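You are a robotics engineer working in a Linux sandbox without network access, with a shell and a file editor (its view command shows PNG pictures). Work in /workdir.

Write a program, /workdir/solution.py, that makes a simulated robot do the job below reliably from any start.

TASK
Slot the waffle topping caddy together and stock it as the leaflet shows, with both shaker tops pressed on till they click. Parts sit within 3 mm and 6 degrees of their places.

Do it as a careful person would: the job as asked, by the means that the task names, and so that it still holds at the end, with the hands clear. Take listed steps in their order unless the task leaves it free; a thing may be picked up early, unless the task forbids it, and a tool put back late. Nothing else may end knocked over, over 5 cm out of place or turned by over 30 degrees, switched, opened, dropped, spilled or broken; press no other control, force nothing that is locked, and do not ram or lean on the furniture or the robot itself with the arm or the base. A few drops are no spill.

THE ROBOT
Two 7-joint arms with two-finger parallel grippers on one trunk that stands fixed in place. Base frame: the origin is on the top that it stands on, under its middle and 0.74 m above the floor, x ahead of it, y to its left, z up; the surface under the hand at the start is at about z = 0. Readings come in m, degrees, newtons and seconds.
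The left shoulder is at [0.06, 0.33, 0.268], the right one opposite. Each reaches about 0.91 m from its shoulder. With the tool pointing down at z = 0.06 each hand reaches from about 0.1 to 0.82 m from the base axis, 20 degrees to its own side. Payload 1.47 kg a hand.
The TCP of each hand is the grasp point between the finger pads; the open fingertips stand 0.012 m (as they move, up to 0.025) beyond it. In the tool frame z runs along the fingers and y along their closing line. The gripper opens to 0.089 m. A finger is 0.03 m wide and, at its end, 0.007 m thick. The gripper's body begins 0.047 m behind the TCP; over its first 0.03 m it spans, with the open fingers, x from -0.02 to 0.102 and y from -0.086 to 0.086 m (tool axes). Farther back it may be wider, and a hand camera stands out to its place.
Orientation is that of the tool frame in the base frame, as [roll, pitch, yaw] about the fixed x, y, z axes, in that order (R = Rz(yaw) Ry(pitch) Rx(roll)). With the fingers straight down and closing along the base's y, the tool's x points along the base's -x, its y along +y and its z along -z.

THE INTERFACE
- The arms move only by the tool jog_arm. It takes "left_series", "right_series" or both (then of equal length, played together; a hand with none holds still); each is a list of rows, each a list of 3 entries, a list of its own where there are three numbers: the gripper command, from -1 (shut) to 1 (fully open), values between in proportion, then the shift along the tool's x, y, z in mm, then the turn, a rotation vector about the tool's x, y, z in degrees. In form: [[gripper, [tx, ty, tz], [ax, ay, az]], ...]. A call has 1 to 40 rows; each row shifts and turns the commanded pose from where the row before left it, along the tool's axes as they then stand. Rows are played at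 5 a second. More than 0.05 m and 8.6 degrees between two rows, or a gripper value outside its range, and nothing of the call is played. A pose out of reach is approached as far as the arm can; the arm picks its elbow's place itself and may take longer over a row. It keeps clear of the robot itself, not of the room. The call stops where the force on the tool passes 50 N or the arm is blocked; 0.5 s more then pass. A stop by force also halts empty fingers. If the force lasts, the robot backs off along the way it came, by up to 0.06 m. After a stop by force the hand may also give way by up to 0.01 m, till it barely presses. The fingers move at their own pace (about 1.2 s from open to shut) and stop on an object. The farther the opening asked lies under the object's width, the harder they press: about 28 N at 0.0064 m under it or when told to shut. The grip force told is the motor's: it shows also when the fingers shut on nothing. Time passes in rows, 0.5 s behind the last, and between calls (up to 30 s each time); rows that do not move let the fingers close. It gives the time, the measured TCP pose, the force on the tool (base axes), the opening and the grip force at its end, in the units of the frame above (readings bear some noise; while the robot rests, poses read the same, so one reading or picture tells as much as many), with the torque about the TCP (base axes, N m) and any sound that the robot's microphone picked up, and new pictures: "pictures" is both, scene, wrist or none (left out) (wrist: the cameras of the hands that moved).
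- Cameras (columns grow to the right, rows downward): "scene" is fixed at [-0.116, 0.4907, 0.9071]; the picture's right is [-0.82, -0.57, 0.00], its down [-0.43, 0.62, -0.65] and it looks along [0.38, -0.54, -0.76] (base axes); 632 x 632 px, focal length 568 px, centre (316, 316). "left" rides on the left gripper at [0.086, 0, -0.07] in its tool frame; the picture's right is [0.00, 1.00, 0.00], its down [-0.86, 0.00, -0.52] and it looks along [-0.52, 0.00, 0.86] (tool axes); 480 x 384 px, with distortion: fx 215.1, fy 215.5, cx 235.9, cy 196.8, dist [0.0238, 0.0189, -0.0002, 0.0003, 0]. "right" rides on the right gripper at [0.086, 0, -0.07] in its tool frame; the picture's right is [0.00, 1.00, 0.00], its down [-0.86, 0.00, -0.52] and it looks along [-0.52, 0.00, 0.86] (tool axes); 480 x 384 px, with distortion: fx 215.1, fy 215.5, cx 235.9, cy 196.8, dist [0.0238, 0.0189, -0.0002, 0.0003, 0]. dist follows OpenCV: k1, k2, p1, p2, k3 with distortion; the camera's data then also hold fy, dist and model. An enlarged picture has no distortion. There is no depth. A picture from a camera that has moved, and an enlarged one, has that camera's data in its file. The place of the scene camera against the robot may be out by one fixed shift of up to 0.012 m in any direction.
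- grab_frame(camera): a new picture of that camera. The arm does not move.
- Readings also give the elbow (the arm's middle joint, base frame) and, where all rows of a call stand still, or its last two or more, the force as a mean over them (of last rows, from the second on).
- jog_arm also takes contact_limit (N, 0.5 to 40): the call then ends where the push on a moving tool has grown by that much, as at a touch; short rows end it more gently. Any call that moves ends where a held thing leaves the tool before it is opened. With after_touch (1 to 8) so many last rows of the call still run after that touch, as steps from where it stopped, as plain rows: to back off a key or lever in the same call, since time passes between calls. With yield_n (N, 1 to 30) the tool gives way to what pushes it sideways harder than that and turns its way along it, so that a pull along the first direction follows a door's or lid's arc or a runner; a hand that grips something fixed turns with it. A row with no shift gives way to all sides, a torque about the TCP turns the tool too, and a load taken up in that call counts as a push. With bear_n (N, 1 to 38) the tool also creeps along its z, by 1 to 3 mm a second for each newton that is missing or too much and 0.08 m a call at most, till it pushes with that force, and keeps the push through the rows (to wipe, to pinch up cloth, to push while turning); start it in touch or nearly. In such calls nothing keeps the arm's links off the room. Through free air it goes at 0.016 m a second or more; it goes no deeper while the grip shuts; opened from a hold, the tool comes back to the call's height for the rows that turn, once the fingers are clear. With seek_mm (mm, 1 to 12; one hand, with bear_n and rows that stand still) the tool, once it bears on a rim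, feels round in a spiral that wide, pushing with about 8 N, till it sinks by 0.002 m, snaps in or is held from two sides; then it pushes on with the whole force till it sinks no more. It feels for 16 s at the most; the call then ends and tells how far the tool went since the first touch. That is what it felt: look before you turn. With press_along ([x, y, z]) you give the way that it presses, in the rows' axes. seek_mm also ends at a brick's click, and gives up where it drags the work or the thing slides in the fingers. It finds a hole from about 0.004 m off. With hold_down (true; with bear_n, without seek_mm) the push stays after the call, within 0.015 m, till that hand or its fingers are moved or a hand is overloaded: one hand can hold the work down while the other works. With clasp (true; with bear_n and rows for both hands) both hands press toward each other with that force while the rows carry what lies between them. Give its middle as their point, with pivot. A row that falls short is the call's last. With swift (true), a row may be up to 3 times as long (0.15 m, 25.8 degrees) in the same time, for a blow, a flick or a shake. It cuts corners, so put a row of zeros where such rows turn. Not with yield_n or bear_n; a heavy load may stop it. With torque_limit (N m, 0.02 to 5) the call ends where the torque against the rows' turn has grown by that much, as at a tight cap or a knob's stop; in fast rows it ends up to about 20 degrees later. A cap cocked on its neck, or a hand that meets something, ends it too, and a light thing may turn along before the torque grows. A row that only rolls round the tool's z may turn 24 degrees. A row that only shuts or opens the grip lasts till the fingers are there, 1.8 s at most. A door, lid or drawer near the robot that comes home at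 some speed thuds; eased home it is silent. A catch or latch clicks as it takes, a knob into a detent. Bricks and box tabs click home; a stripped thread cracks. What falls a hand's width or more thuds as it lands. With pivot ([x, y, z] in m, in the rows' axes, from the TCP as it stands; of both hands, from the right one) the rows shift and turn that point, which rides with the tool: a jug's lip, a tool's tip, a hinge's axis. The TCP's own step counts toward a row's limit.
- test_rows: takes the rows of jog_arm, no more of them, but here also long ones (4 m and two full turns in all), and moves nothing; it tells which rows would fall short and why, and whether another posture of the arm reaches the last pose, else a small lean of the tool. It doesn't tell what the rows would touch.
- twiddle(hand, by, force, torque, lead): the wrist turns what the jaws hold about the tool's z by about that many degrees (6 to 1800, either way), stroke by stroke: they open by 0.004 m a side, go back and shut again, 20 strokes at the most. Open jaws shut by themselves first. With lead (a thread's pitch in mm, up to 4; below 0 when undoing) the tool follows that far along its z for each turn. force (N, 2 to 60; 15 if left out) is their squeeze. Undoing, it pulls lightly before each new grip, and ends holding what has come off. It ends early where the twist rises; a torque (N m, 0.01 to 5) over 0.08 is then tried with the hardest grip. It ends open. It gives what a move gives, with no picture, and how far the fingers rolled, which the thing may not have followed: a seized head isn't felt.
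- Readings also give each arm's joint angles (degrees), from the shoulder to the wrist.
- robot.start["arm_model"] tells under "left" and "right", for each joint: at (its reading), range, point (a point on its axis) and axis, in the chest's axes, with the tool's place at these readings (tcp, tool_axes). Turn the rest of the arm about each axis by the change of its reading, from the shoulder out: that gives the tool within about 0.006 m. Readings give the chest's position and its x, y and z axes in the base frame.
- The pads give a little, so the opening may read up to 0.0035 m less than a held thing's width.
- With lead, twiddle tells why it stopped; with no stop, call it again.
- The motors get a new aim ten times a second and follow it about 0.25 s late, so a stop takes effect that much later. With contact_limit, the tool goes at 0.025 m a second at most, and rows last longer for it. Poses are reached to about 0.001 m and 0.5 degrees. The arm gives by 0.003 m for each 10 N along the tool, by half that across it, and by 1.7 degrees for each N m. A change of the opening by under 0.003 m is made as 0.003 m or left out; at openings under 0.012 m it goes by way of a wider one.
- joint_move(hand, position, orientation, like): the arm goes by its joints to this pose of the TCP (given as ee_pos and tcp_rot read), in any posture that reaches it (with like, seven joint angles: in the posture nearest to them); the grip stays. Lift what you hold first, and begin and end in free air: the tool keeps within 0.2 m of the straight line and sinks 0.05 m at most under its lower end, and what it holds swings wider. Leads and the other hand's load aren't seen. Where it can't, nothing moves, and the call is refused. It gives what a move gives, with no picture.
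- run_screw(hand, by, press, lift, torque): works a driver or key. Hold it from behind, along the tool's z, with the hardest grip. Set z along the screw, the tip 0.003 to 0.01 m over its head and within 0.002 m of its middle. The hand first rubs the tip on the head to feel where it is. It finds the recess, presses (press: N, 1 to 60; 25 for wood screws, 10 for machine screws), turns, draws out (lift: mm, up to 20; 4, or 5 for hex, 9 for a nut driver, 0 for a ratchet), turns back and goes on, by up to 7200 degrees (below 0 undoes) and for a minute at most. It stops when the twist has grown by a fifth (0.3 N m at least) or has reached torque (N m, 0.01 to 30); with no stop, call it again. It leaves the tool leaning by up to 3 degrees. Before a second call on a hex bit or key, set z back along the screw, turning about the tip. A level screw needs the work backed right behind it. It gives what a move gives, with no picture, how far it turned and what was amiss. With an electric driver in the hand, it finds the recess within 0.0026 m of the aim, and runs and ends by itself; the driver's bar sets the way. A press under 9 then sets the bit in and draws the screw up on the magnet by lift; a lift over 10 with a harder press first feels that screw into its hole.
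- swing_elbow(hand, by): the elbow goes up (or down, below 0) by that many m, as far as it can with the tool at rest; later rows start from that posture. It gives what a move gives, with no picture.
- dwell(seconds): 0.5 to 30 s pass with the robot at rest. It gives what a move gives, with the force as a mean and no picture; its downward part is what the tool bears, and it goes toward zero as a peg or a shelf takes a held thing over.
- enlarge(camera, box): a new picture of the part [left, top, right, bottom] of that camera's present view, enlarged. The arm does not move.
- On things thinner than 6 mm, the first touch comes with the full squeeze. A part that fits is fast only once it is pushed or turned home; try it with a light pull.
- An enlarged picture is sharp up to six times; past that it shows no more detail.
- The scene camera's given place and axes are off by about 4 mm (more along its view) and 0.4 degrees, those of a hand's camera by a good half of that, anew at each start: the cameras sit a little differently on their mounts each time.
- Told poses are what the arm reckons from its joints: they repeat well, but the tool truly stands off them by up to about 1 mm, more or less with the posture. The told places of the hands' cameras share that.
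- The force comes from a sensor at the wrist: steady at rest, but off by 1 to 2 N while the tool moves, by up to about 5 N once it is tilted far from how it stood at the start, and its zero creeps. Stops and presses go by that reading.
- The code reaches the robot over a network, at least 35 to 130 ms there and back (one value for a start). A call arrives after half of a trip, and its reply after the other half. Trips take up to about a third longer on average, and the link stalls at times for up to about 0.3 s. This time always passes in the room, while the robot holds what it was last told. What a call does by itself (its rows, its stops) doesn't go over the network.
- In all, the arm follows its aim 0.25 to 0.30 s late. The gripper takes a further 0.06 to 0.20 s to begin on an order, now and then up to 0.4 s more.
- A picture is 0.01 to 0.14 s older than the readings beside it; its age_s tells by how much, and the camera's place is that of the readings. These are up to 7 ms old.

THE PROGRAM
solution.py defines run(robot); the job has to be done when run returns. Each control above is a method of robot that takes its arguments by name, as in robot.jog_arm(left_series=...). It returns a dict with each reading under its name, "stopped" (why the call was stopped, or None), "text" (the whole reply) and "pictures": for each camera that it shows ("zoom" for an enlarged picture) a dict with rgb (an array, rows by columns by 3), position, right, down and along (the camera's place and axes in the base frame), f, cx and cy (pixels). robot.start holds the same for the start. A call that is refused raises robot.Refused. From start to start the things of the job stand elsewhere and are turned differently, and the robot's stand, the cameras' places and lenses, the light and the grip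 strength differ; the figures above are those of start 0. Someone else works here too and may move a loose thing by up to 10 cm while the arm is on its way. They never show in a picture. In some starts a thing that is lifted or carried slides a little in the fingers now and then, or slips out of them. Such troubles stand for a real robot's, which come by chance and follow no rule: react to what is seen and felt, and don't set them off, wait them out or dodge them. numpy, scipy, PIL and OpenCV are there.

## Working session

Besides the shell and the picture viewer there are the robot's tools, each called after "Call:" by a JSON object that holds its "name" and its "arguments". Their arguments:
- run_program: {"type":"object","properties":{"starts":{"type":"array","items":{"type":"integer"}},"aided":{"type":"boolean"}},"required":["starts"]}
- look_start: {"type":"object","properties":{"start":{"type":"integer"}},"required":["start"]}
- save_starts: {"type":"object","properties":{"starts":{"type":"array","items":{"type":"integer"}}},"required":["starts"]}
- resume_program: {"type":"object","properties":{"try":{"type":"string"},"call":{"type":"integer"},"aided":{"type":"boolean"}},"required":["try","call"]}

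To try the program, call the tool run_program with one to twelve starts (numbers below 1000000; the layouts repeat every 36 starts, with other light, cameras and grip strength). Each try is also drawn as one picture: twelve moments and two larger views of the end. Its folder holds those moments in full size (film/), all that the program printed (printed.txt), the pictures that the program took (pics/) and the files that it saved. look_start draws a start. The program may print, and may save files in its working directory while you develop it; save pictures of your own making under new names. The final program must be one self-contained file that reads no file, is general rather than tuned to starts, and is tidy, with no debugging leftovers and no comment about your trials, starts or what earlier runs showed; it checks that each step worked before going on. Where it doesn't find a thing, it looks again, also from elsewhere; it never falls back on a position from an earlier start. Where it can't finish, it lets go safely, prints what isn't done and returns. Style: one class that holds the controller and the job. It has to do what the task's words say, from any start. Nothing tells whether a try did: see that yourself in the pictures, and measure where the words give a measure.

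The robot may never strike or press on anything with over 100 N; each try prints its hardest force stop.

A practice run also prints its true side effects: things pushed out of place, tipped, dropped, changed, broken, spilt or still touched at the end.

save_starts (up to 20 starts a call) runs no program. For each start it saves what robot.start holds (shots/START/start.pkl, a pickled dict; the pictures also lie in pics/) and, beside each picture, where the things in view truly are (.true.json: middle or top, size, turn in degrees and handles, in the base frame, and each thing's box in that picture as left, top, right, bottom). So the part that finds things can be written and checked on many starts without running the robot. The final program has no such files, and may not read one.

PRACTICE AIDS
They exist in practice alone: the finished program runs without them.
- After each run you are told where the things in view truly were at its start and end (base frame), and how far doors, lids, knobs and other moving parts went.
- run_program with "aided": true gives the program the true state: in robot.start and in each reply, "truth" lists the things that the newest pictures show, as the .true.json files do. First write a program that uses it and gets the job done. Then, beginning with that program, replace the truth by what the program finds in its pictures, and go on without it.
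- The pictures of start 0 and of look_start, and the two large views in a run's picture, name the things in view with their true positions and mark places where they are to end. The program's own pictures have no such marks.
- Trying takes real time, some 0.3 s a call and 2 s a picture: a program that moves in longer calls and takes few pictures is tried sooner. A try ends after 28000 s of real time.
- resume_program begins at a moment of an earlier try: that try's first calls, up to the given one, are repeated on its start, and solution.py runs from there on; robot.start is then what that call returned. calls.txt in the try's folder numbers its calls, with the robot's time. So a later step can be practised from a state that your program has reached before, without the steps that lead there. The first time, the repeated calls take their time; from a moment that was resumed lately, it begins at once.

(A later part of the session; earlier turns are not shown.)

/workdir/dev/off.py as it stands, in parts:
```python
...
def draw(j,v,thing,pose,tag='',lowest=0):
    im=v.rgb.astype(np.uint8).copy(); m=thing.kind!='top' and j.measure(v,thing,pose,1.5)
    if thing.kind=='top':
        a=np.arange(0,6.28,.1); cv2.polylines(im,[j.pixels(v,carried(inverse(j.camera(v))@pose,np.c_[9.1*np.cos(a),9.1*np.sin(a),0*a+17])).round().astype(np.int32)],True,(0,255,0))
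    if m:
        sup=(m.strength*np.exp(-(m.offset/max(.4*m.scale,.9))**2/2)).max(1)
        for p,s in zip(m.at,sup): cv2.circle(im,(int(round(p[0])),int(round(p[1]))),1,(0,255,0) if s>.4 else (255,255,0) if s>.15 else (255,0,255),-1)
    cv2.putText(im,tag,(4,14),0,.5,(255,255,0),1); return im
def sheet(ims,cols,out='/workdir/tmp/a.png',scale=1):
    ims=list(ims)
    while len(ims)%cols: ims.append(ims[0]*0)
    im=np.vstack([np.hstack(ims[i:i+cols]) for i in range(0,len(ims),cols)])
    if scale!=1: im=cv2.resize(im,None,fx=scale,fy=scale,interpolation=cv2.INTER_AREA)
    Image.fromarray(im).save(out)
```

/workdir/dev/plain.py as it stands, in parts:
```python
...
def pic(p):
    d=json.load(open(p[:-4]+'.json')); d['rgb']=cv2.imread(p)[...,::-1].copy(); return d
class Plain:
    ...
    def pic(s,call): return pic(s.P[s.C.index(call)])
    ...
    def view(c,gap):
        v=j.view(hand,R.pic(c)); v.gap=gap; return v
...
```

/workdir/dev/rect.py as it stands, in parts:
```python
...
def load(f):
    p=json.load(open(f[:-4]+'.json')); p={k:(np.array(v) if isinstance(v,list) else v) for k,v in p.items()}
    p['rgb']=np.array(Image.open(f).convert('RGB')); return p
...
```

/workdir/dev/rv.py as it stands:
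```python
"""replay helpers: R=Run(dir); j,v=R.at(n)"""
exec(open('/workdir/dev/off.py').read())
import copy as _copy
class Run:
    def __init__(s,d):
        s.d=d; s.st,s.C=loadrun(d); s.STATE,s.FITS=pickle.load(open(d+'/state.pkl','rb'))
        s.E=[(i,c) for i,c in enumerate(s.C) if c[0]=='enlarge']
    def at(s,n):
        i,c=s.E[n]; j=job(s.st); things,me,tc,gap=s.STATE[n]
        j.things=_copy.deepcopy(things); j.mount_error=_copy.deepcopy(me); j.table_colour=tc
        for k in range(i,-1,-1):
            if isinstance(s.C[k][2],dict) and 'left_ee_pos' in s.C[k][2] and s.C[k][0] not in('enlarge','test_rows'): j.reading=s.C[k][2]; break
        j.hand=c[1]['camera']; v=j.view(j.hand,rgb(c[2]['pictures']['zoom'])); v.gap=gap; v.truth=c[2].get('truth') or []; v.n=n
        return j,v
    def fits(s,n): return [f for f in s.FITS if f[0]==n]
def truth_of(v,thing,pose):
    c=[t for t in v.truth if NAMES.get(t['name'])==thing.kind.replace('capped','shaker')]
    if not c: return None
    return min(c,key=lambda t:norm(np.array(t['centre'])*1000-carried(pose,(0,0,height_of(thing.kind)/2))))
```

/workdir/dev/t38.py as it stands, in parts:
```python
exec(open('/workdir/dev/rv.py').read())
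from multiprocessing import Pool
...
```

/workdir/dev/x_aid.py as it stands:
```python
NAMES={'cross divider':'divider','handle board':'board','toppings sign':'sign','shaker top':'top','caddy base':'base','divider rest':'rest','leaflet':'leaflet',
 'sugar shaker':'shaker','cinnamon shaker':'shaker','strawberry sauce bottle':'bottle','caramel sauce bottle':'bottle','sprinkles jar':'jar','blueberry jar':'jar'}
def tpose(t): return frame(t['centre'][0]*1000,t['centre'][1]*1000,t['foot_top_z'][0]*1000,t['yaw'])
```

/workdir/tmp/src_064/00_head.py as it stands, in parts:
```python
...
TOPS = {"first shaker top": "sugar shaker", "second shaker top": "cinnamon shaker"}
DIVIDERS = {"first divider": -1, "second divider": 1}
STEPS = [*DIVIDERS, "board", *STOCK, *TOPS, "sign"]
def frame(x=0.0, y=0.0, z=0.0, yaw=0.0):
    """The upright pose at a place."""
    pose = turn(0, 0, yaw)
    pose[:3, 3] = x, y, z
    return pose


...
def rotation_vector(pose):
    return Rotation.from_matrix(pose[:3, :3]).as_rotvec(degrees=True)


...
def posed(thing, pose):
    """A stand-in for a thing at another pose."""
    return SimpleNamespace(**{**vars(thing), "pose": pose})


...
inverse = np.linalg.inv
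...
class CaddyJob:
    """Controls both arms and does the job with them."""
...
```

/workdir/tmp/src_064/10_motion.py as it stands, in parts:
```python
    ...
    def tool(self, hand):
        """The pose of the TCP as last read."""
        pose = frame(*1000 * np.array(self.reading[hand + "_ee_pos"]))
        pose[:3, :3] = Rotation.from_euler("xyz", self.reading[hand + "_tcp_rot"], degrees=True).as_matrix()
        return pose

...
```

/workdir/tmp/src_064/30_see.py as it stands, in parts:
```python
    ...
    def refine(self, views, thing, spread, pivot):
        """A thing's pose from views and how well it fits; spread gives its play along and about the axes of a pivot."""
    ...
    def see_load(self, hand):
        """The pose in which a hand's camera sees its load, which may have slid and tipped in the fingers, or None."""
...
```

```bash
cd /workdir && cp tmp/solution_064.py solution.py; awk '$1>=215 && $1<=392' runs/065_start209/log.txt | awk '/ see /{k=$2; if(k==last){next}; last=k} {print}' | grep -v "see base" | cut -c1-125 | sed 's/ divider//'; grep CAL runs/065_start209/log.txt
```

```text
218 CHOOSE first ('right', 12.3, 180, 'grasp', 5, [296.0, -37.0]) [192.0, 275.0]
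218  #47 r see first q0.66 d [0.3, 4.0, 0.0] [0.0, 0.0, -0.2] err [1.1, 0.6, 0.4] -0.5
220  #48 r see first q0.64 d [0.1, 0.1, 0.0] [0.0, 0.0, -0.0] err [1.0, 0.6, 0.4] -0.5
228   LOW True [45, 45, 45, 45, 45, 45, 45, 45, 45, 45, 45, 13, 24, 56, 72, 72, 72, 72, 72, 72, 60]
232  #49 r see first q0.82 d [-0.6, -0.1, -1.0] [-0.0, 0.3, -0.0] err [0.3, 1.1, 0.6] -0.2
234  #50 r see first q0.88 d [0.1, 0.0, 0.5] [0.0, 0.3, -0.0] err [0.5, -0.1, 1.0] 0.1
237  #51 r see first q0.90 d [-0.3, 0.0, -0.1] [0.0, 0.2, -0.0] err [0.1, 0.4, 0.4] 0.3
247   lower 8.5 3 free foot 42.9
249   lower 29.9 8 free foot 12.8
252   lower 8.8 5 STOP after 5.0 foot 8.0
252   MISS first [0.2, 0.3, -0.0] [0.1, 0.0, 0.2]
255  #54 r see first q0.88 d [0.2, 0.4, 0.0] [0.0, 0.0, 0.1] err [0.6, -0.3, 0.2] 0.2
255 DONE first
266 CHOOSE second ('right', 8.7, 180, 'grasp', 4, [291.0, -102.0]) [243.0, 252.0]
266  #55 r see second q0.71 d [0.5, 3.3, 0.0] [0.0, 0.0, -0.3] err [0.4, 0.5, 0.1] 0.3
268  #56 r see second q0.69 d [0.1, -0.0, 0.0] [0.0, 0.0, 0.0] err [0.3, 0.5, 0.1] 0.4
279   LOW True [45, 45, 45, 45, 45, 45, 45, 45, 45, 45, 29, 12, 40, 72, 72, 72, 72, 78, 78, 78, 78, 72, 72, 60]
282  #57 r see second q0.78 d [-0.3, 0.1, -1.0] [0.0, 0.1, -0.2] err [-0.2, 0.7, 0.7] -0.3
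286  #58 r see second q0.80 d [-0.4, -0.2, 0.2] [0.0, -0.1, -0.1] err [0.6, 0.1, 0.6] -0.1
289  #59 r see second q0.90 d [0.4, 0.3, -0.0] [-0.0, -0.1, 0.1] err [0.2, -0.3, 0.2] -0.3
299   lower 8.5 3 free foot 44.2
302   lower 31.2 8 free foot 12.3
304   lower 8.3 5 STOP after 5.3 foot 7.3
304   MISS second [0.5, -0.1, -0.7] [0.2, -0.1, -0.1]
308  #62 r see second q0.89 d [0.2, 0.0, 0.0] [0.0, 0.0, -0.0] err [0.2, -0.0, 0.0] 0.1
308 DONE second
318 CHOOSE board ('right', 1.8, 180, 'grasp', 0, [294.0, -70.0]) [293.0, 229.0]
318  #63 r see board q0.58 d [1.2, 3.3, 0.0] [0.0, 0.0, -0.3] err [0.6, 1.3, -0.0] 0.4
321  #64 r see board q0.60 d [0.1, -0.0, 0.0] [0.0, 0.0, 0.0] err [0.5, 1.3, -0.0] 0.5
328   LOW True [45, 45, 45, 45, 45, 13, 12, 12, 12, 12, 12, 40, 72, 78, 78, 78, 78, 78, 78, 66]
331  #65 r see board q0.86 d [-0.1, 0.2, -2.5] [0.0, -0.5, -0.2] err [-0.7, 1.0, 2.0] 0.1
335  #66 r see board q0.79 d [0.6, 0.0, -1.2] [-0.0, -0.3, -0.0] err [-0.3, 1.1, 3.5] -0.4
337  #67 r see board q0.89 d [-0.2, -0.0, 1.7] [-0.0, 0.3, 0.0] err [-0.0, 0.2, 2.2] 0.3
348   lower 12 3 free foot 46.1
351   lower 33.1 8 free foot 12.2
354   lower 8.2 5 free foot 6.3
354   MISS board [0.8, -0.8, -1.7] [-0.3, -0.3, 0.1]
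357  #70 r see board q0.92 d [0.4, -0.5, 0.0] [0.0, 0.0, 0.1] err [-0.0, 0.2, 0.0] 0.2
357 DONE board
377 CHOOSE blueberry jar ('left', 4.5, 270, 'grasp', 0, [325.0, -72.0]) [204.0, -214.0]
377  #71 l see blueberry jar q0.52 d [-2.9, -0.3, 0.0] [0.0, 0.0, 0.0] err [-0.6, -0.8, 0.5]
379  #72 l see blueberry jar q0.52 d [-0.0, -0.1, 0.0] [0.0, 0.0, 0.0] err [-0.5, -0.7, 0.5]
386  #73 l see blueberry jar q0.60 d [-1.9, 0.1, -1.0] [0.0, 0.3, 0.0] err [-2.3, 0.0, 1.5]
388   LOW True [12, 12, 12, 12, 12, 12, 12, 12, 12, 12, 40, 72, 72, 72, 78, 78, 78, 78, 78, 78, 66]
139 CAL right True [-1.45, 1.42, 2.92] [-0.04, -0.01, 0.13]
193 CAL left True [1.52, -1.23, -3.48] [-0.07, 0.05, -0.04]
```

```bash
cd /workdir; cmp solution.py tmp/solution_064.py; cat dev/plain.py; ls runs/064_start209/pics | sed -n 1,8p | tr '\n' ' '
```

```text
"""views of a plain run, rebuilt from its pictures"""
import glob,json,cv2,numpy as np,pickle
from types import SimpleNamespace
exec(open('/workdir/dev/off.py').read())
def pic(p):
    d=json.load(open(p[:-4]+'.json')); d['rgb']=cv2.imread(p)[...,::-1].copy(); return d
class Plain:
    def __init__(s,name):
        s.d='/workdir/runs/'+name
        s.C=[int(l.split()[0]) for l in open(s.d+'/calls.txt') if 'enlarge' in l]
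        s.P=sorted(glob.glob(s.d+'/pics/*zoom.png'),key=lambda p:int(p.split('/')[-1].split('_')[0]))
    def pic(s,call): return pic(s.P[s.C.index(call)])
def setup(name,base,hand):
    R=Plain(name); st=pickle.load(open('/workdir/shots/%s/start.pkl'%name.split('start')[1],'rb')); j=job(st)
    def view(c,gap):
        v=j.view(hand,R.pic(c)); v.gap=gap; return v
    j.learn_table_colour(hand,[view(c,89) for c in (R.C[:4] if hand=='left' else R.C[4:12])])
    j.add('base','base',frame(*base[:2],0,base[2]),'brown'); j.hand=hand
    return R,j,view
def calib(j,views):
    b=j.things['base']; h=j.hand
    def placing(v): return b.pose@frame(*v[:2],0,v[2]), j.mount_error[h]@nudge(v[3:])
    for _ in range(3):
        v,q=j.match(views,b,placing,(5,5,2,3,3,3,.3,.3,.3),search=False); b.pose,j.mount_error[h]=placing(v)
    print('cal',q,j.mount_error[h][:3,3],rotation_vector(j.mount_error[h]))
000_left.json 000_left.png 000_right.json 000_right.png 000_scene.json 000_scene.png 005_zoom.json 005_zoom.png 
```

```bash
cd /workdir && cat > dev/t39.py <<'E'
exec(open('/workdir/dev/rv.py').read())
exec(open('/workdir/dev/plain.py').read().replace("exec(open('/workdir/dev/off.py').read())",""))
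A=Run('/workdir/runs/065_start209'); j,v0=A.at(57); P=Plain('064_start209'); t=j.things['second divider']; j.load['right']=t
rel=inverse(v0.tool)@t.pose; rel0=rel; ims=[]
for c in (196,198,200,210,217,230,238,246,259):
    v=j.view('right',P.pic(c)); v.gap=v0.gap; j.look_at=lambda *a:v; t.pose=v.tool@rel
    F=[]; rf=CaddyJob.refine
    j.refine=lambda *a:(F.append(rf(j,*a)),F[-1])[1]
    s=j.see_load('right'); rel=inverse(v.tool)@s
    print(c,' | '.join('%s %.1f q%.2f'%((inverse(v.tool@rel0)@p)[:3,3].round(1),rotation_vector(inverse(v.tool@rel0)@p)[1],q) for p,q in F))
    if c in(198,200,210,217,246,259): ims.append(draw(j,v,t,s,str(c)))
sheet(ims,3)
E
python dev/t39.py
```

```text
196 [-0.3  0.1 -4.3] 0.1 q0.77 | [-0.3  0.1 -4.4] 0.1 q0.77 | [-0.3  0.1 -4.5] 0.0 q0.77
198 [-0.1  0.1 -4.4] -0.0 q0.78 | [-0.1  0.1 -4.4] -0.1 q0.78 | [ -0.3  -0.1 -15.3] -0.4 q0.72
200 [-0.   0.2 -2.1] -0.0 q0.79 | [-0.1  0.2 -7.1] -0.0 q0.83 | [  9.   -0.  -16.9] -11.0 q0.65
210 [ 0.   0.3 -1.5] 0.2 q0.66 | [ 0.   0.3 -1.5] 0.2 q0.66 | [ -0.2   0.1 -11.9] 0.0 q0.82
217 [-0.   0.3 -1.6] 0.2 q0.68 | [-0.   0.3 -1.6] 0.2 q0.68 | [ -0.2   0.2 -11.6] 0.0 q0.83
230 [ 3.8  0.2 -3.3] 0.1 q0.70 | [ 4.   0.1 -6.8] -5.5 q0.79 | [ 12.9  -0.  -15.3] -10.1 q0.70
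238 [ 3.9  0.1 -6. ] 0.1 q0.76 | [ 3.9  0.1 -6. ] 0.1 q0.76 | [  4.    0.  -13.5] 0.1 q0.74
246 [  3.8   0.1 -11.7] 0.1 q0.74 | [  8.7   0.  -15.9] -6.0 q0.80 | [  3.2   0.1 -15.8] 1.0 q0.75
259 [  3.8   0.1 -15.1] 0.4 q0.71 | [  7.4   0.  -15.5] -4.3 q0.78 | [  8.    0.  -15.6] -5.1 q0.78
```

```bash
cd /workdir && cat >> dev/t39.py <<'E'
j.refine=lambda *a:rf(j,*a); ims=[]
for c in (196,198,200,210,217,230,246,259):
    v=j.view('right',P.pic(c)); v.gap=v0.gap; row=[]
    for z in range(2,-20,-2):
        p0=v.tool@rel0@frame(3.8*(c>220),0,z); p,q=j.refine([v],posed(t,p0),(1,1,1,0,1,.5),p0@frame(z=30)); row.append((q,z,p))
    print(c,' '.join('%d:%.2f'%(z,q) for q,z,p in row))
    if c in(200,210): ims.append(cv2.resize(draw(j,v,t,max(row,key=lambda r:r[0])[2],str(c))[:,160:320],None,fx=2,fy=2)); ims.append(cv2.resize(v.rgb.astype(np.uint8)[:,160:320],None,fx=2,fy=2))
sheet(ims,4)
E
python dev/t39.py | tail -8
```

```text
196 2:0.60 0:0.67 -2:0.67 -4:0.77 -6:0.75 -8:0.68 -10:0.69 -12:0.68 -14:0.69 -16:0.65 -18:0.62
198 2:0.62 0:0.69 -2:0.70 -4:0.77 -6:0.75 -8:0.72 -10:0.71 -12:0.70 -14:0.75 -16:0.72 -18:0.65
200 2:0.67 0:0.73 -2:0.77 -4:0.74 -6:0.81 -8:0.81 -10:0.75 -12:0.73 -14:0.66 -16:0.55 -18:0.56
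210 2:0.55 0:0.66 -2:0.66 -4:0.66 -6:0.71 -8:0.73 -10:0.77 -12:0.79 -14:0.73 -16:0.72 -18:0.66
217 2:0.56 0:0.66 -2:0.67 -4:0.66 -6:0.72 -8:0.72 -10:0.78 -12:0.80 -14:0.75 -16:0.74 -18:0.68
230 2:0.57 0:0.64 -2:0.66 -4:0.68 -6:0.73 -8:0.74 -10:0.73 -12:0.71 -14:0.69 -16:0.69 -18:0.58
246 2:0.62 0:0.65 -2:0.67 -4:0.70 -6:0.75 -8:0.72 -10:0.72 -12:0.74 -14:0.70 -16:0.73 -18:0.67
259 2:0.43 0:0.56 -2:0.56 -4:0.57 -6:0.61 -8:0.64 -10:0.65 -12:0.68 -14:0.73 -16:0.73 -18:0.62
```

View /workdir/tmp/a.png

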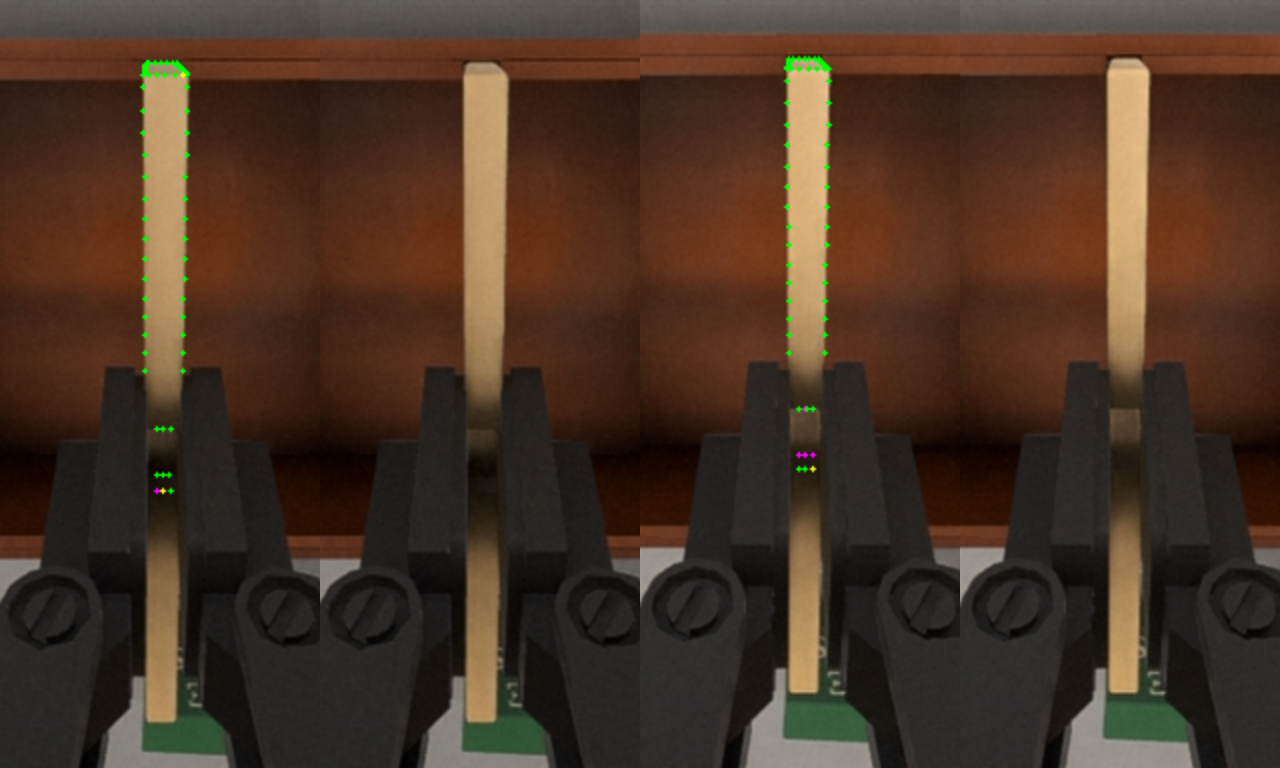

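```bash
cd /workdir; ls; ls src dev tmp | head -150; wc -l src/* solution.py; diff -q solution.py tmp/solution_064.py
```

```text
dev
pics
runs
shots
solution.py
src
start0
tmp
dev:
awk.py
bright.py
build.py
cal.py
calls.py
col.py
cont.py
data.py
db.py
drops.py
ed.py
ev.py
exj.py
ext.py
hand.py
held.py
lay.py
layouts.pkl
mc.py
mkl.py
mont.py
off.py
pc.py
plain.py
rect.py
ring.py
rv.py
s.sh
sil.py
sm.py
st.py
stand.py
sv.py
t1.py
t10.py
t11.py
t12.py
t13.py
t14.py
t15.py
t16.py
t17.py
t18.py
t19.py
t2.py
t20.py
t21.py
t22.py
t23.py
t24.py
t25.py
t26.py
t27.py
t28.py
t29.py
t3.py
t30.py
t31.py
t32.py
t33.py
t34.py
t35.py
t36.py
t37.py
t38.py
t39.py
t4.py
t5.py
t6.py
t7.py
t8.py
t9.py
tile.py
v1.py
v2.py
x1.py
x10.py
x11.py
x12.py
x2.py
x3.py
x4.py
x5.py
x6.py
x7.py
x8.py
x9.py
x_aid.py
x_lay.py
x_lays.py
x_parts.py
x_rec.py

src:
00_head.py
10_motion.py
20_plan.py
30_see.py
40_find.py
50_job.py

tmp:
a.png
b.png
built.py
case114.pkl
case116.pkl
case117.pkl
case118.pkl
e.py
e1.py
e2.py
e3.py
held_a.pkl
held_b.pkl
held_c.pkl
held_old.pkl
known.pkl
lay.png
m0.png
m1.png
m2.png
m3.png
mc_board.pkl
mc_board.png
mc_caramel_bottle.pkl
mc_cinnamon_shaker.pkl
mc_first_divider.pkl
mc_first_divider.png
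mc_second_divider.pkl
mc_second_divider.png
mc_sign.pkl
mc_sign.png
p185.png
pc.png
q.py
solution_056.py
solution_060.py
solution_064.py
src_060
src_064
src_ctx10a
src_ctx11
src_ctx4
src_ctx5
src_ctx6
src_ctx7
src_ctx8
src_ctx8b
   329 src/00_head.py
   154 src/10_motion.py
   285 src/20_plan.py
   346 src/30_see.py
   333 src/40_find.py
   408 src/50_job.py
  1855 solution.py
  3710 total
```

```bash
cd /workdir; cat src/50_job.py
```

```text
    # ---------------------------------------------------------------- handling

    @staticmethod
    def hover_height(thing):
        """How far over its grip the hand stands to look at a thing."""
        return height_of(thing.kind) - GRIPS[thing.kind][2] + 25

    @staticmethod
    def sight_pose(thing, goal):
        """Where a part is held while its seat is measured."""
        return shifted(goal @ frame(10 * (thing.name in STOCK)), z={"top": 75, "sign": 40}.get(thing.kind, ENTRY[thing.kind] + 12))

    def crowded_by_board(self, thing):
        """The way from the handle board to a divider that stands so close that the knuckles don't fit between."""
        board = self.things["board"]
        if thing.kind == "divider" and not (board.placed or fallen(board.pose) or fallen(thing.pose)):
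            offset = carried(inverse(thing.pose), board.pose[:3, 3])
            if abs(offset[1]) < 75 and abs(offset[0]) < 100:
                return -np.sign(offset[1]) * thing.pose[:3, 1]
        return None

    def approach(self, thing, option):
        """The tool's poses for taking a thing: where it looks, the way near, the way down to the grip and the way out."""
        pick, away = thing.pose @ frame(yaw=option.spin) @ option.grasp, self.crowded_by_board(thing)
        if fallen(thing.pose):
            look = pick @ frame(z=-self.hover_height(thing))
            return SimpleNamespace(look=look, near=[look @ frame(z=15)], down=[pick], out=[look])
        look = shifted(pick, z=self.hover_height(thing))
        if away is None:
            return SimpleNamespace(look=look, near=[shifted(look, z=-15)], down=[pick], out=[shifted(pick, z=12 + 2 * thing.pose[2, 3])])

        # Next to the handle board the tool comes tilted away from it, so that a knuckle passes the handle's bar.
        def tilted(angle, about):
            return frame(*about) @ turn(*np.cross((0, 0, 1), away) * angle) @ frame(*-about) @ pick

        steep, held = tilted(12, carried(pick, (0, 0, tip_reach(6))) + (0, 0, 8)), tilted(4, thing.pose[:3, 3])
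        drawn = held @ frame(z=-20)
        return SimpleNamespace(look=shifted(look, z=70), near=[shifted(steep, *away * side + (0, 0, up)) for side, up in ((12, 80), (12, 22), (0, 21))],
                               down=[shifted(steep, z=5), held], out=[drawn, shifted(drawn, *away * 14 + (0, 0, 12)), shifted(pick, *away * 24 + (0, 0, 45))])

    def choose(self, thing, goals, hands):
        """Brings the hand that can best take a thing to one of its goals over the thing, and returns how it will do so."""
        options = self.options(thing, goals, hands)
        for hand in dict.fromkeys(option.hand for option in options):
            own, failures = [option for option in options if option.hand == hand], []
            self.use(hand)
            self.overlook(hand, thing.pose, np.clip(self.polar(hand, self.approach(thing, own[0]).look)[2], -120, 120))
            for option in own:
                if (option.spin, option.index) in failures or len(failures) > 60:
                    continue
                self.opening[hand], poses = option.opening, self.approach(thing, option)
                there = self.way_to(hand, poses.look)
                taking = [*there, *poses.near, *poses.down, *poses.out]
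                over = self.sight_pose(thing, option.goal) @ option.grasp
                onward = self.route(hand, taking[-1], over, self.loaded_points(thing.kind, option.grasp, option.width), self.prisms((thing.name,)))
                if self.reaches(hand, [*taking, *onward, option.goal @ option.grasp]):
                    self.set_fingers(hand, option.opening)
                    self.go(hand, there)
                    return option
                failures.append(None if self.reaches(hand, taking) else (option.spin, option.index))
        return None

    def confirm(self, hand, thing, play):
        """Makes sure that a thing still stands within some play of where it was last seen."""
        before = thing.pose
        thing.lost = not self.locate(hand, thing)
        if thing.lost or apart(thing.pose, before) > play:
            raise RuntimeError(f"the {thing.name} has moved")

    def grip(self, thing, option):
        """Shuts the fingers on a thing, coming from the place to look at it."""
        hand = option.hand
        self.confirm(hand, thing, 8)
        self.wait(1.5)
        self.confirm(hand, thing, 2.5)
        thing.tried.append((hand, option.index))
        for other in map(self.things.get, STOCK):
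            other.jolted |= other.placed and apart(other.pose, thing.pose) < 72
        poses = self.approach(thing, option)
        self.go(hand, [*poses.near[:-1], shifted(poses.near[-1], z=4)], 15)
        self.settle(hand, poses.near[-1], np.array([0, 0, tip_reach(option.opening)]), min((option.opening - option.width) / 8, 0.8))
        self.move(hand, poses.down, 2 if fallen(thing.pose) else 5, contact_limit=5)
        if norm(self.tool(hand)[:3, 3] - poses.down[-1][:3, 3]) > (2 if self.reading["stopped"] else 3):
            self.move(hand, poses.near[::-1], 8)
            thing.lost = fallen(thing.pose)
            raise RuntimeError(f"the {hand} hand can't get to the {thing.name}")
        self.set_fingers(hand, 0)
        if abs(self.gap(hand) - option.width + 1) > 3.2:
            thing.lost = True
            raise RuntimeError(f"the {hand} hand missed the {thing.name}")
        x, _, z = (inverse(self.tool(hand)) @ thing.pose - inverse(option.grasp))[:3, 3]
        thing.pose = self.tool(hand) @ frame(x, 0, z) @ inverse(option.grasp)
        thing.placed, thing.held, thing.origin, self.load[hand] = False, option, thing.pose, thing
        if not self.foot_hidden(thing):
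            self.gauge(hand)
        return poses.out

    def take(self, thing, goals, hands):
        """Picks a thing up so that it can be set at one of its goals, and returns how; None if no arm can do both."""
        option = self.choose(thing, goals, hands)
        if option:
            self.go(option.hand, self.grip(thing, option), 7)
        return option

    def release(self, hand):
        """Opens a hand a little and takes it off its load, backwards first if one finger is under the load."""
        thing, self.load[hand] = self.load[hand], None
        if thing.kind == "top" and lies_low(self.aim[hand]):
            # Drawn backwards on its edge, a top turns in the fingers until it will tip onto its rim.
            self.move(hand, [shifted(self.aim[hand], *-12 * self.aim[hand][:2, 2], -5)], 1, contact_limit=14)
        self.set_fingers(hand, min(thing.held.width + (5.5 if thing.kind in ROUND else 9), thing.held.opening))
        back = self.aim[hand] @ frame(z=-25 * (abs(self.aim[hand][2, 1]) > 0.5))
        self.go(hand, [back, shifted(back, z=self.hover_height(thing))], 8)

    def set_down(self, hand, spots):
        """Puts what a hand holds on the table, at the first of some spots that it can reach."""
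        thing = self.load[hand]
        grasp = inverse(thing.pose) @ self.tool(hand)
        for spot in spots:
            way = self.way_to(hand, shifted(spot, z=14) @ grasp)
            room = self.clearance(carried(spot @ grasp, self.hand_points(thing.held.opening)), self.prisms((thing.name,)))
            if (room > 3 or len(spots) == 1) and self.reaches(hand, way + [spot @ grasp]):
                self.carry(hand, way[-1])
                self.lower(hand, 45, 1, 4)
                thing.pose, thing.lost = spot, fallen(spot)
                return self.release(hand)
        raise RuntimeError(f"there is no room to set the {thing.name} down")

    def let_go(self):
        """Empties the hand that is in use, gently, and takes it up."""
        hand = self.hand
        thing = self.load[hand]
        if thing:
            grasp = inverse(thing.pose) @ self.tool(hand)
            spots = self.free_spots(thing, [thing.held.goal if fallen(thing.held.goal) else frame()])
            spots = [spot for spot in spots if np.isfinite(self.strain(hand, spot @ grasp)) and apart(spot, thing.pose) > 15]
            with suppress(RuntimeError):
                self.set_down(hand, sorted(spots, key=lambda spot: self.strain(hand, spot @ grasp) + apart(spot, thing.pose) / 30))
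        if self.load[hand] and fallen(thing.origin):
            with suppress(RuntimeError):
                self.set_down(hand, [thing.origin])
        if self.load[hand]:
            with suppress(RuntimeError):
                self.lower(hand, 300, 5, 4)
            thing.lost, self.load[hand] = True, None
        if self.opening[hand] == 0:
            self.set_fingers(hand, self.gap(hand) + 8)
        self.move(hand, [at_height(self.aim[hand], max(self.aim[hand][2, 3], 200))], 10)

    # --------------------------------------------------------------------- job

    def seats(self, thing):
        """What a part goes into, and the poses in the frame of that in which the part is in its place."""
        if thing.name in DIVIDERS:
            return self.things["base"], [frame(GROOVE_X * DIVIDERS[thing.name], 0, FLOOR, yaw) for yaw in (90, -90)]
        if thing.name in STOCK:
            _, _, column, row = STOCK[thing.name]
            return self.things["base"], [frame(column * CELL_X, row * CELL_Y, FLOOR, 90 * row)]
        if thing.name in TOPS:
            return self.things[TOPS[thing.name]], [frame(z=TOP_SEAT, yaw=yaw) for yaw in (0, 30, -30)]
        if thing.name == "sign":
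            return self.things["board"], [frame(z=SIGN_SEAT, yaw=yaw) for yaw in (0, 180)]
        return self.things["base"], [frame(z=FLOOR, yaw=yaw) for yaw in (0, 180)]

    def sight(self, hand, thing, anchor, seat):
        """Holds a part over its seat and measures both; returns the seat's pose and how the part is held."""
        base = self.things["base"]
        for _ in range(3):
            grasp = inverse(thing.pose) @ self.tool(hand)
            self.carry(hand, self.sight_pose(thing, anchor.pose @ seat) @ grasp)
            grasp, before = self.measure_grasp(hand), base.pose
            if not self.locate(hand, base, 5, 2):
                base.lost = True
                self.search(base)
            elif apart(base.pose, before) < 4 and anchor is base:
                return base.pose @ seat, grasp
            elif apart(base.pose, before) < 4:
                play = (3, 3, 0, 0, 0, 0) if anchor.kind in ROUND else (0, 1.5, 0, 1, 0, 1)
                pose, quality = self.refine([self.look_at(hand, anchor)], anchor, play, anchor.pose)
                return (pose if quality >= GOOD_FIT[anchor.kind] else anchor.pose) @ seat, grasp
        raise RuntimeError("the base doesn't stay in its place")

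    def insert(self, hand, thing, anchor, seat):
        """Lowers a held part into its seat, feeling for the way in with light taps."""
        entry = ENTRY[thing.kind]
        for x, y in TAPS[:6 * len(thing.tried)]:
            goal, grasp = self.sight(hand, thing, anchor, seat)

            def height():
                return (self.tool(hand) @ inverse(grasp))[2, 3] - goal[2, 3]

            self.settle(hand, shifted(goal @ frame(x, y), z=entry + 4) @ grasp, inverse(grasp)[:3, 3])
            if self.lower(hand, 12 if thing.kind == "board" else 8.5, 1, 3):
                if height() < 12 or self.lower(hand, height() - 5, 3, 8):
                    if thing.name in STOCK:
                        drift = (self.tool(hand) @ inverse(grasp) - goal)[:2, 3]
                        self.move(hand, [shifted(self.aim[hand], *-drift, -1)], 1, contact_limit=5)
                    self.lower(hand, height() + 4, 1, 5)
                if height() < 3.5:
                    return
            self.lift(hand, entry + 8 - height(), 5)
        raise RuntimeError(f"the {thing.name} doesn't go in")

    def press(self, top):
        """Presses a shaker top with the shut fingertips, harder and harder until it clicks, and gives way to side forces."""
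        hand = self.hand
        self.set_fingers(hand, 0)
        poses = [frame(*top.pose[:2, 3], FLOOR + TOP_SEAT + height_of("top") + tip_reach(0), yaw) @ pointing_down(0) for yaw in range(0, 360, 15)]
        poses.sort(key=lambda pose: self.strain(hand, pose) + norm(rotation_vector(inverse(pose) @ self.aim[hand])) / 100)
        ways = (self.way_to(hand, shifted(pose, z=10)) for pose in poses[:8])
        way = next((way for way in ways if self.reaches(hand, way + [shifted(way[-1], z=-20)])), None)
        if way is None:
            raise RuntimeError(f"the {top.name} is out of reach for pressing")
        self.go(hand, way)
        self.lower(hand, 16, 1.5, 4)
        clicked = False
        for force in (10, 16, 22, 28, 33, 38):
            sideways = ARM_GIVE * np.array(self.reading[hand + "_contact_force"][:2])
            self.move(hand, [shifted(self.aim[hand], *sideways)] * 5, bear_n=force)
            clicked = any("snap" in line or "click" in line for line in self.reading["text"].split("\n") if line.startswith("heard"))
            if clicked:
                break
        self.aim[hand] = self.tool(hand)
        self.lift(hand, 50)
        if not clicked:
            raise RuntimeError(f"the {top.name} didn't click")

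    def set_aside(self, thing):
        """Sets a part where there is room round it, and tells whether a hand could take it."""
        for attitudes in self.attitudes(thing):
            option = self.take(thing, self.free_spots(thing, attitudes), HANDS)
            if option:
                self.set_down(option.hand, [option.goal])
                return True
        return False

    def free(self, thing):
        """Makes a part that has fallen or is hard to get at easier to take: it is set aside, or its neighbour is, or it is dragged."""
        if thing.kind == "divider" and abs(thing.pose[2, 3] - REST_FLOOR) < 1 and not fallen(thing.pose):
            return self.slide_rest(thing)
        middle = frame(*middle_of(thing.kind, thing.pose))
        if self.set_aside(thing) or not fallen(thing.pose) or self.in_caddy(middle) and thing.colour != "wood":
            return
        for other in sorted(self.things.values(), key=lambda other: apart(other.pose, middle)):
            loose = other.kind in (*ROUND, "sign") and not (other.placed or other.lost or fallen(other.pose))
            if loose and apart(other.pose, middle) < 85 and self.attempt(other, self.set_aside):
                return
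        self.drag(thing)

    def ways_clear(self, thing):
        """The shifts over the table that a fallen thing can make without pushing anything, first those that give it most room."""
        prisms, body = self.prisms((thing.name,)), carried(thing.pose, self.edges(thing.kind)[::2, 0])
        least, middle = min(self.clearance(body, prisms), 3) - 2.5, middle_of(thing.kind, thing.pose)[None]

        def room(shift):
            beside, above = self.separation(middle + shift, prisms)
            for_hand = min(np.min(beside + np.clip(above, -120, 0) / 2), self.column_room(middle + shift)[0] - 80)
            return min(for_hand, 2 * self.separation(body + shift, prisms)[0].min(), self.table_room(body + shift).min() - 20) - norm(shift) / 20

        first = bearing(thing.pose[:, 2])
        shifts = [frame(yaw=first + yaw)[:3, 0] * length for yaw in range(0, 360, 15) for length in (20, 40, 60, 90, 120)]
        shifts = [shift for shift in shifts if min(self.clearance(body + shift * part / 12, prisms) for part in range(13)) > least]
        return sorted(shifts, key=room, reverse=True)

    def drag(self, thing):
        """Draws a fallen part away from what hems it in, with the fingertips pressed on its back."""
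        back, prisms = carried(thing.pose, self.body_points(thing.kind))[:, 2].max(), self.prisms((thing.name,))
        waist = carried(thing.pose, (0, 0, PRISMS[thing.kind][0][-1] / 2))
        over = frame(*waist[:2], back - 3, bearing(thing.pose[:, 2]))
        rolls = thing.kind in ROUND and slant(thing.pose) < 135
        places = product((0, -22, 22), (0, 180), [0]) if rolls else product([0], range(0, 360, 45), (0, 16))
        poses = [over @ frame(x, 0, lean / 4, yaw) @ pointing_down(lean) @ frame(z=-tip_reach(DRAG_GAP)) for x, yaw, lean in places]
        choices = [choice for choice in product(HANDS, poses) if self.strain(*choice) < 20]
        choices.sort(key=lambda choice: self.strain(*choice) - slant(choice[1]))
        points = self.hand_points(DRAG_GAP)
        for shift, (hand, pose) in product(self.ways_clear(thing), choices):
            swept = np.vstack([carried(pose, points) + shift * part / 8 for part in range(9)])
            if self.clearance(swept, prisms) < 1 or self.column_room(swept).min() < 0 or self.strain(hand, shifted(pose, *shift)) > 20:
                continue
            self.use(hand)
            self.overlook(hand, thing.pose, np.clip(self.polar(hand, pose)[2], -120, 120))
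            self.set_fingers(hand, DRAG_GAP)
            way = self.way_to(hand, shifted(pose, z=11))
            if self.reaches(hand, [*way, pose, shifted(pose, *shift)]):
                self.go(hand, way)
                thing.pose, thing.lost = shifted(thing.pose, *shift), True
                self.lower(hand, back + 6, 2, 3)
                self.move(hand, [shifted(self.aim[hand], *shift)], 3.1, bear_n=5)
                self.aim[hand] = self.tool(hand)
                return self.lift(hand, 40, 5)

    def slide_rest(self, divider):
        """Draws the rest a little away from the robot by the handle board that stands in it."""
        board = self.things["board"]
        away = min((divider.pose[:2, 3] - axis for axis, _ in self.columns()), key=norm)
        shift = frame(*away / norm(away) * self.rest_play)
        option = self.rest_play and self.choose(board, [shift @ board.pose @ frame(yaw=yaw) for yaw in (0, 180)], self.calibrated)
        if option:
            self.grip(board, option)
            self.rest_play = 0
            for thing in (self.things[name] for name in ("rest", *DIVIDERS)):
                thing.pose = thing.pose if thing.placed else shift @ thing.pose
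            self.go(option.hand, [shift @ self.aim[option.hand]], 2)
            self.release(option.hand)

    def make_room(self):
        """Frees the parts that would be hard to get at when their turn comes, with the caddy grown up beside them."""
        parts = [self.things[name] for name in STEPS]
        poses, hemmed_in = [thing.pose for thing in parts], []
        for thing in parts:
            anchor, seats = self.seats(thing)
            options = self.options(thing, [anchor.pose @ seat for seat in seats], self.calibrated)
            if not options or options[0].cost > 18:
                hemmed_in.append(thing)
            thing.pose = anchor.pose @ seats[0]
        for thing, pose in zip(parts, poses):
            thing.pose = pose
        for thing in hemmed_in:
            self.attempt(thing, self.free)

    def bring(self, thing):
        """Takes a part from where it stands and puts it in its place."""
        anchor, seats = self.seats(thing)
        option = not fallen(thing.pose) and self.take(thing, [anchor.pose @ seat for seat in seats], self.calibrated)
        if not option:
            self.free(thing)
            raise RuntimeError(f"the {thing.name} couldn't be brought to its place in one go")
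        if self.foot_hidden(thing):
            self.lift(option.hand, 30, 7)
            self.gauge(option.hand, 3)
        seat = inverse(anchor.pose) @ option.goal
        self.insert(option.hand, thing, anchor, seat)
        thing.pose, thing.placed = anchor.pose @ seat, True
        self.release(option.hand)

    def peer_down(self, hand, thing):
        """Takes a hand's camera straight over a part of the caddy, if it gets there."""
        for twist in (0, 45, -45, 90, -90):
            pose = frame(yaw=bearing(self.aim[hand][:, 0]) + twist) @ pointing_down(-15)
            pose = shifted(pose, *at_height(thing.pose, 305)[:3, 3] - (pose @ self.mount[hand])[:3, 3])
            way = self.way_to(hand, pose)
            if self.column_room(carried(pose, self.envelope(hand))).min() > 10 and self.reaches(hand, way):
                return self.go(hand, way)

    def check(self, thing):
        """Makes sure by sight that a part sits in its place."""
        base = self.things["base"]
        seat = inverse(base.pose) @ thing.pose
        loose = thing.name in (*STOCK, "sign")
        tolerance = min(1.9 + 0.2 * len(thing.tried) + 0.4 * thing.jolted, 2.6) if loose else 4
        for from_above in (thing.jolted, True):
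            if from_above:
                self.peer_down(self.hand, thing)
            self.locate(self.hand, base, 4, 1.5)
            thing.pose = base.pose @ seat
            seen = self.locate(self.hand, thing, 1 if thing.colour == "wood" else 5, 2)
            if seen and apart(thing.pose, base.pose @ seat) < tolerance:
                thing.pose, thing.jolted = base.pose @ seat, False
                return
        thing.placed, thing.lost = False, not seen
        raise RuntimeError(f"the {thing.name} isn't in its place")

    def fit(self, thing):
        """Does one step of the leaflet."""
        if not thing.placed:
            self.bring(thing)
        self.check(thing)
        if thing.name in TOPS:
            self.press(thing)

    def attempt(self, thing, action):
        """Does something with a part, and tries again where it goes wrong."""
        for _ in range(15):
            try:
                if thing.lost:
                    self.recover(thing)
                return action(thing)
            except RuntimeError as trouble:
                print(f"Trying again, as {trouble}.")
                self.let_go()
        raise RuntimeError(f"all attempts with the {thing.name} failed")

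    def work(self):
        """Does the job, or as much of it as can be done."""
        remaining = list(STEPS)
        try:
            self.take_stock()
            self.make_room()
            for name in STEPS:
                self.attempt(self.things[name], self.fit)
                if name in TOPS:
                    del self.things[name]
                    self.things[TOPS[name]].kind = "capped"
                    self.attempt(self.things[TOPS[name]], self.fit)
                for thing in map(self.things.get, STOCK):
                    if thing.jolted:
                        self.attempt(thing, self.fit)
                remaining.remove(name)
        except (RuntimeError, self.robot.Refused) as trouble:
            print(f"Stopped, as {trouble}. Not done: {', '.join(remaining)}.")
        for hand in HANDS:
            with suppress(RuntimeError):
                self.park(hand)


def run(robot):
    CaddyJob(robot).work()
```

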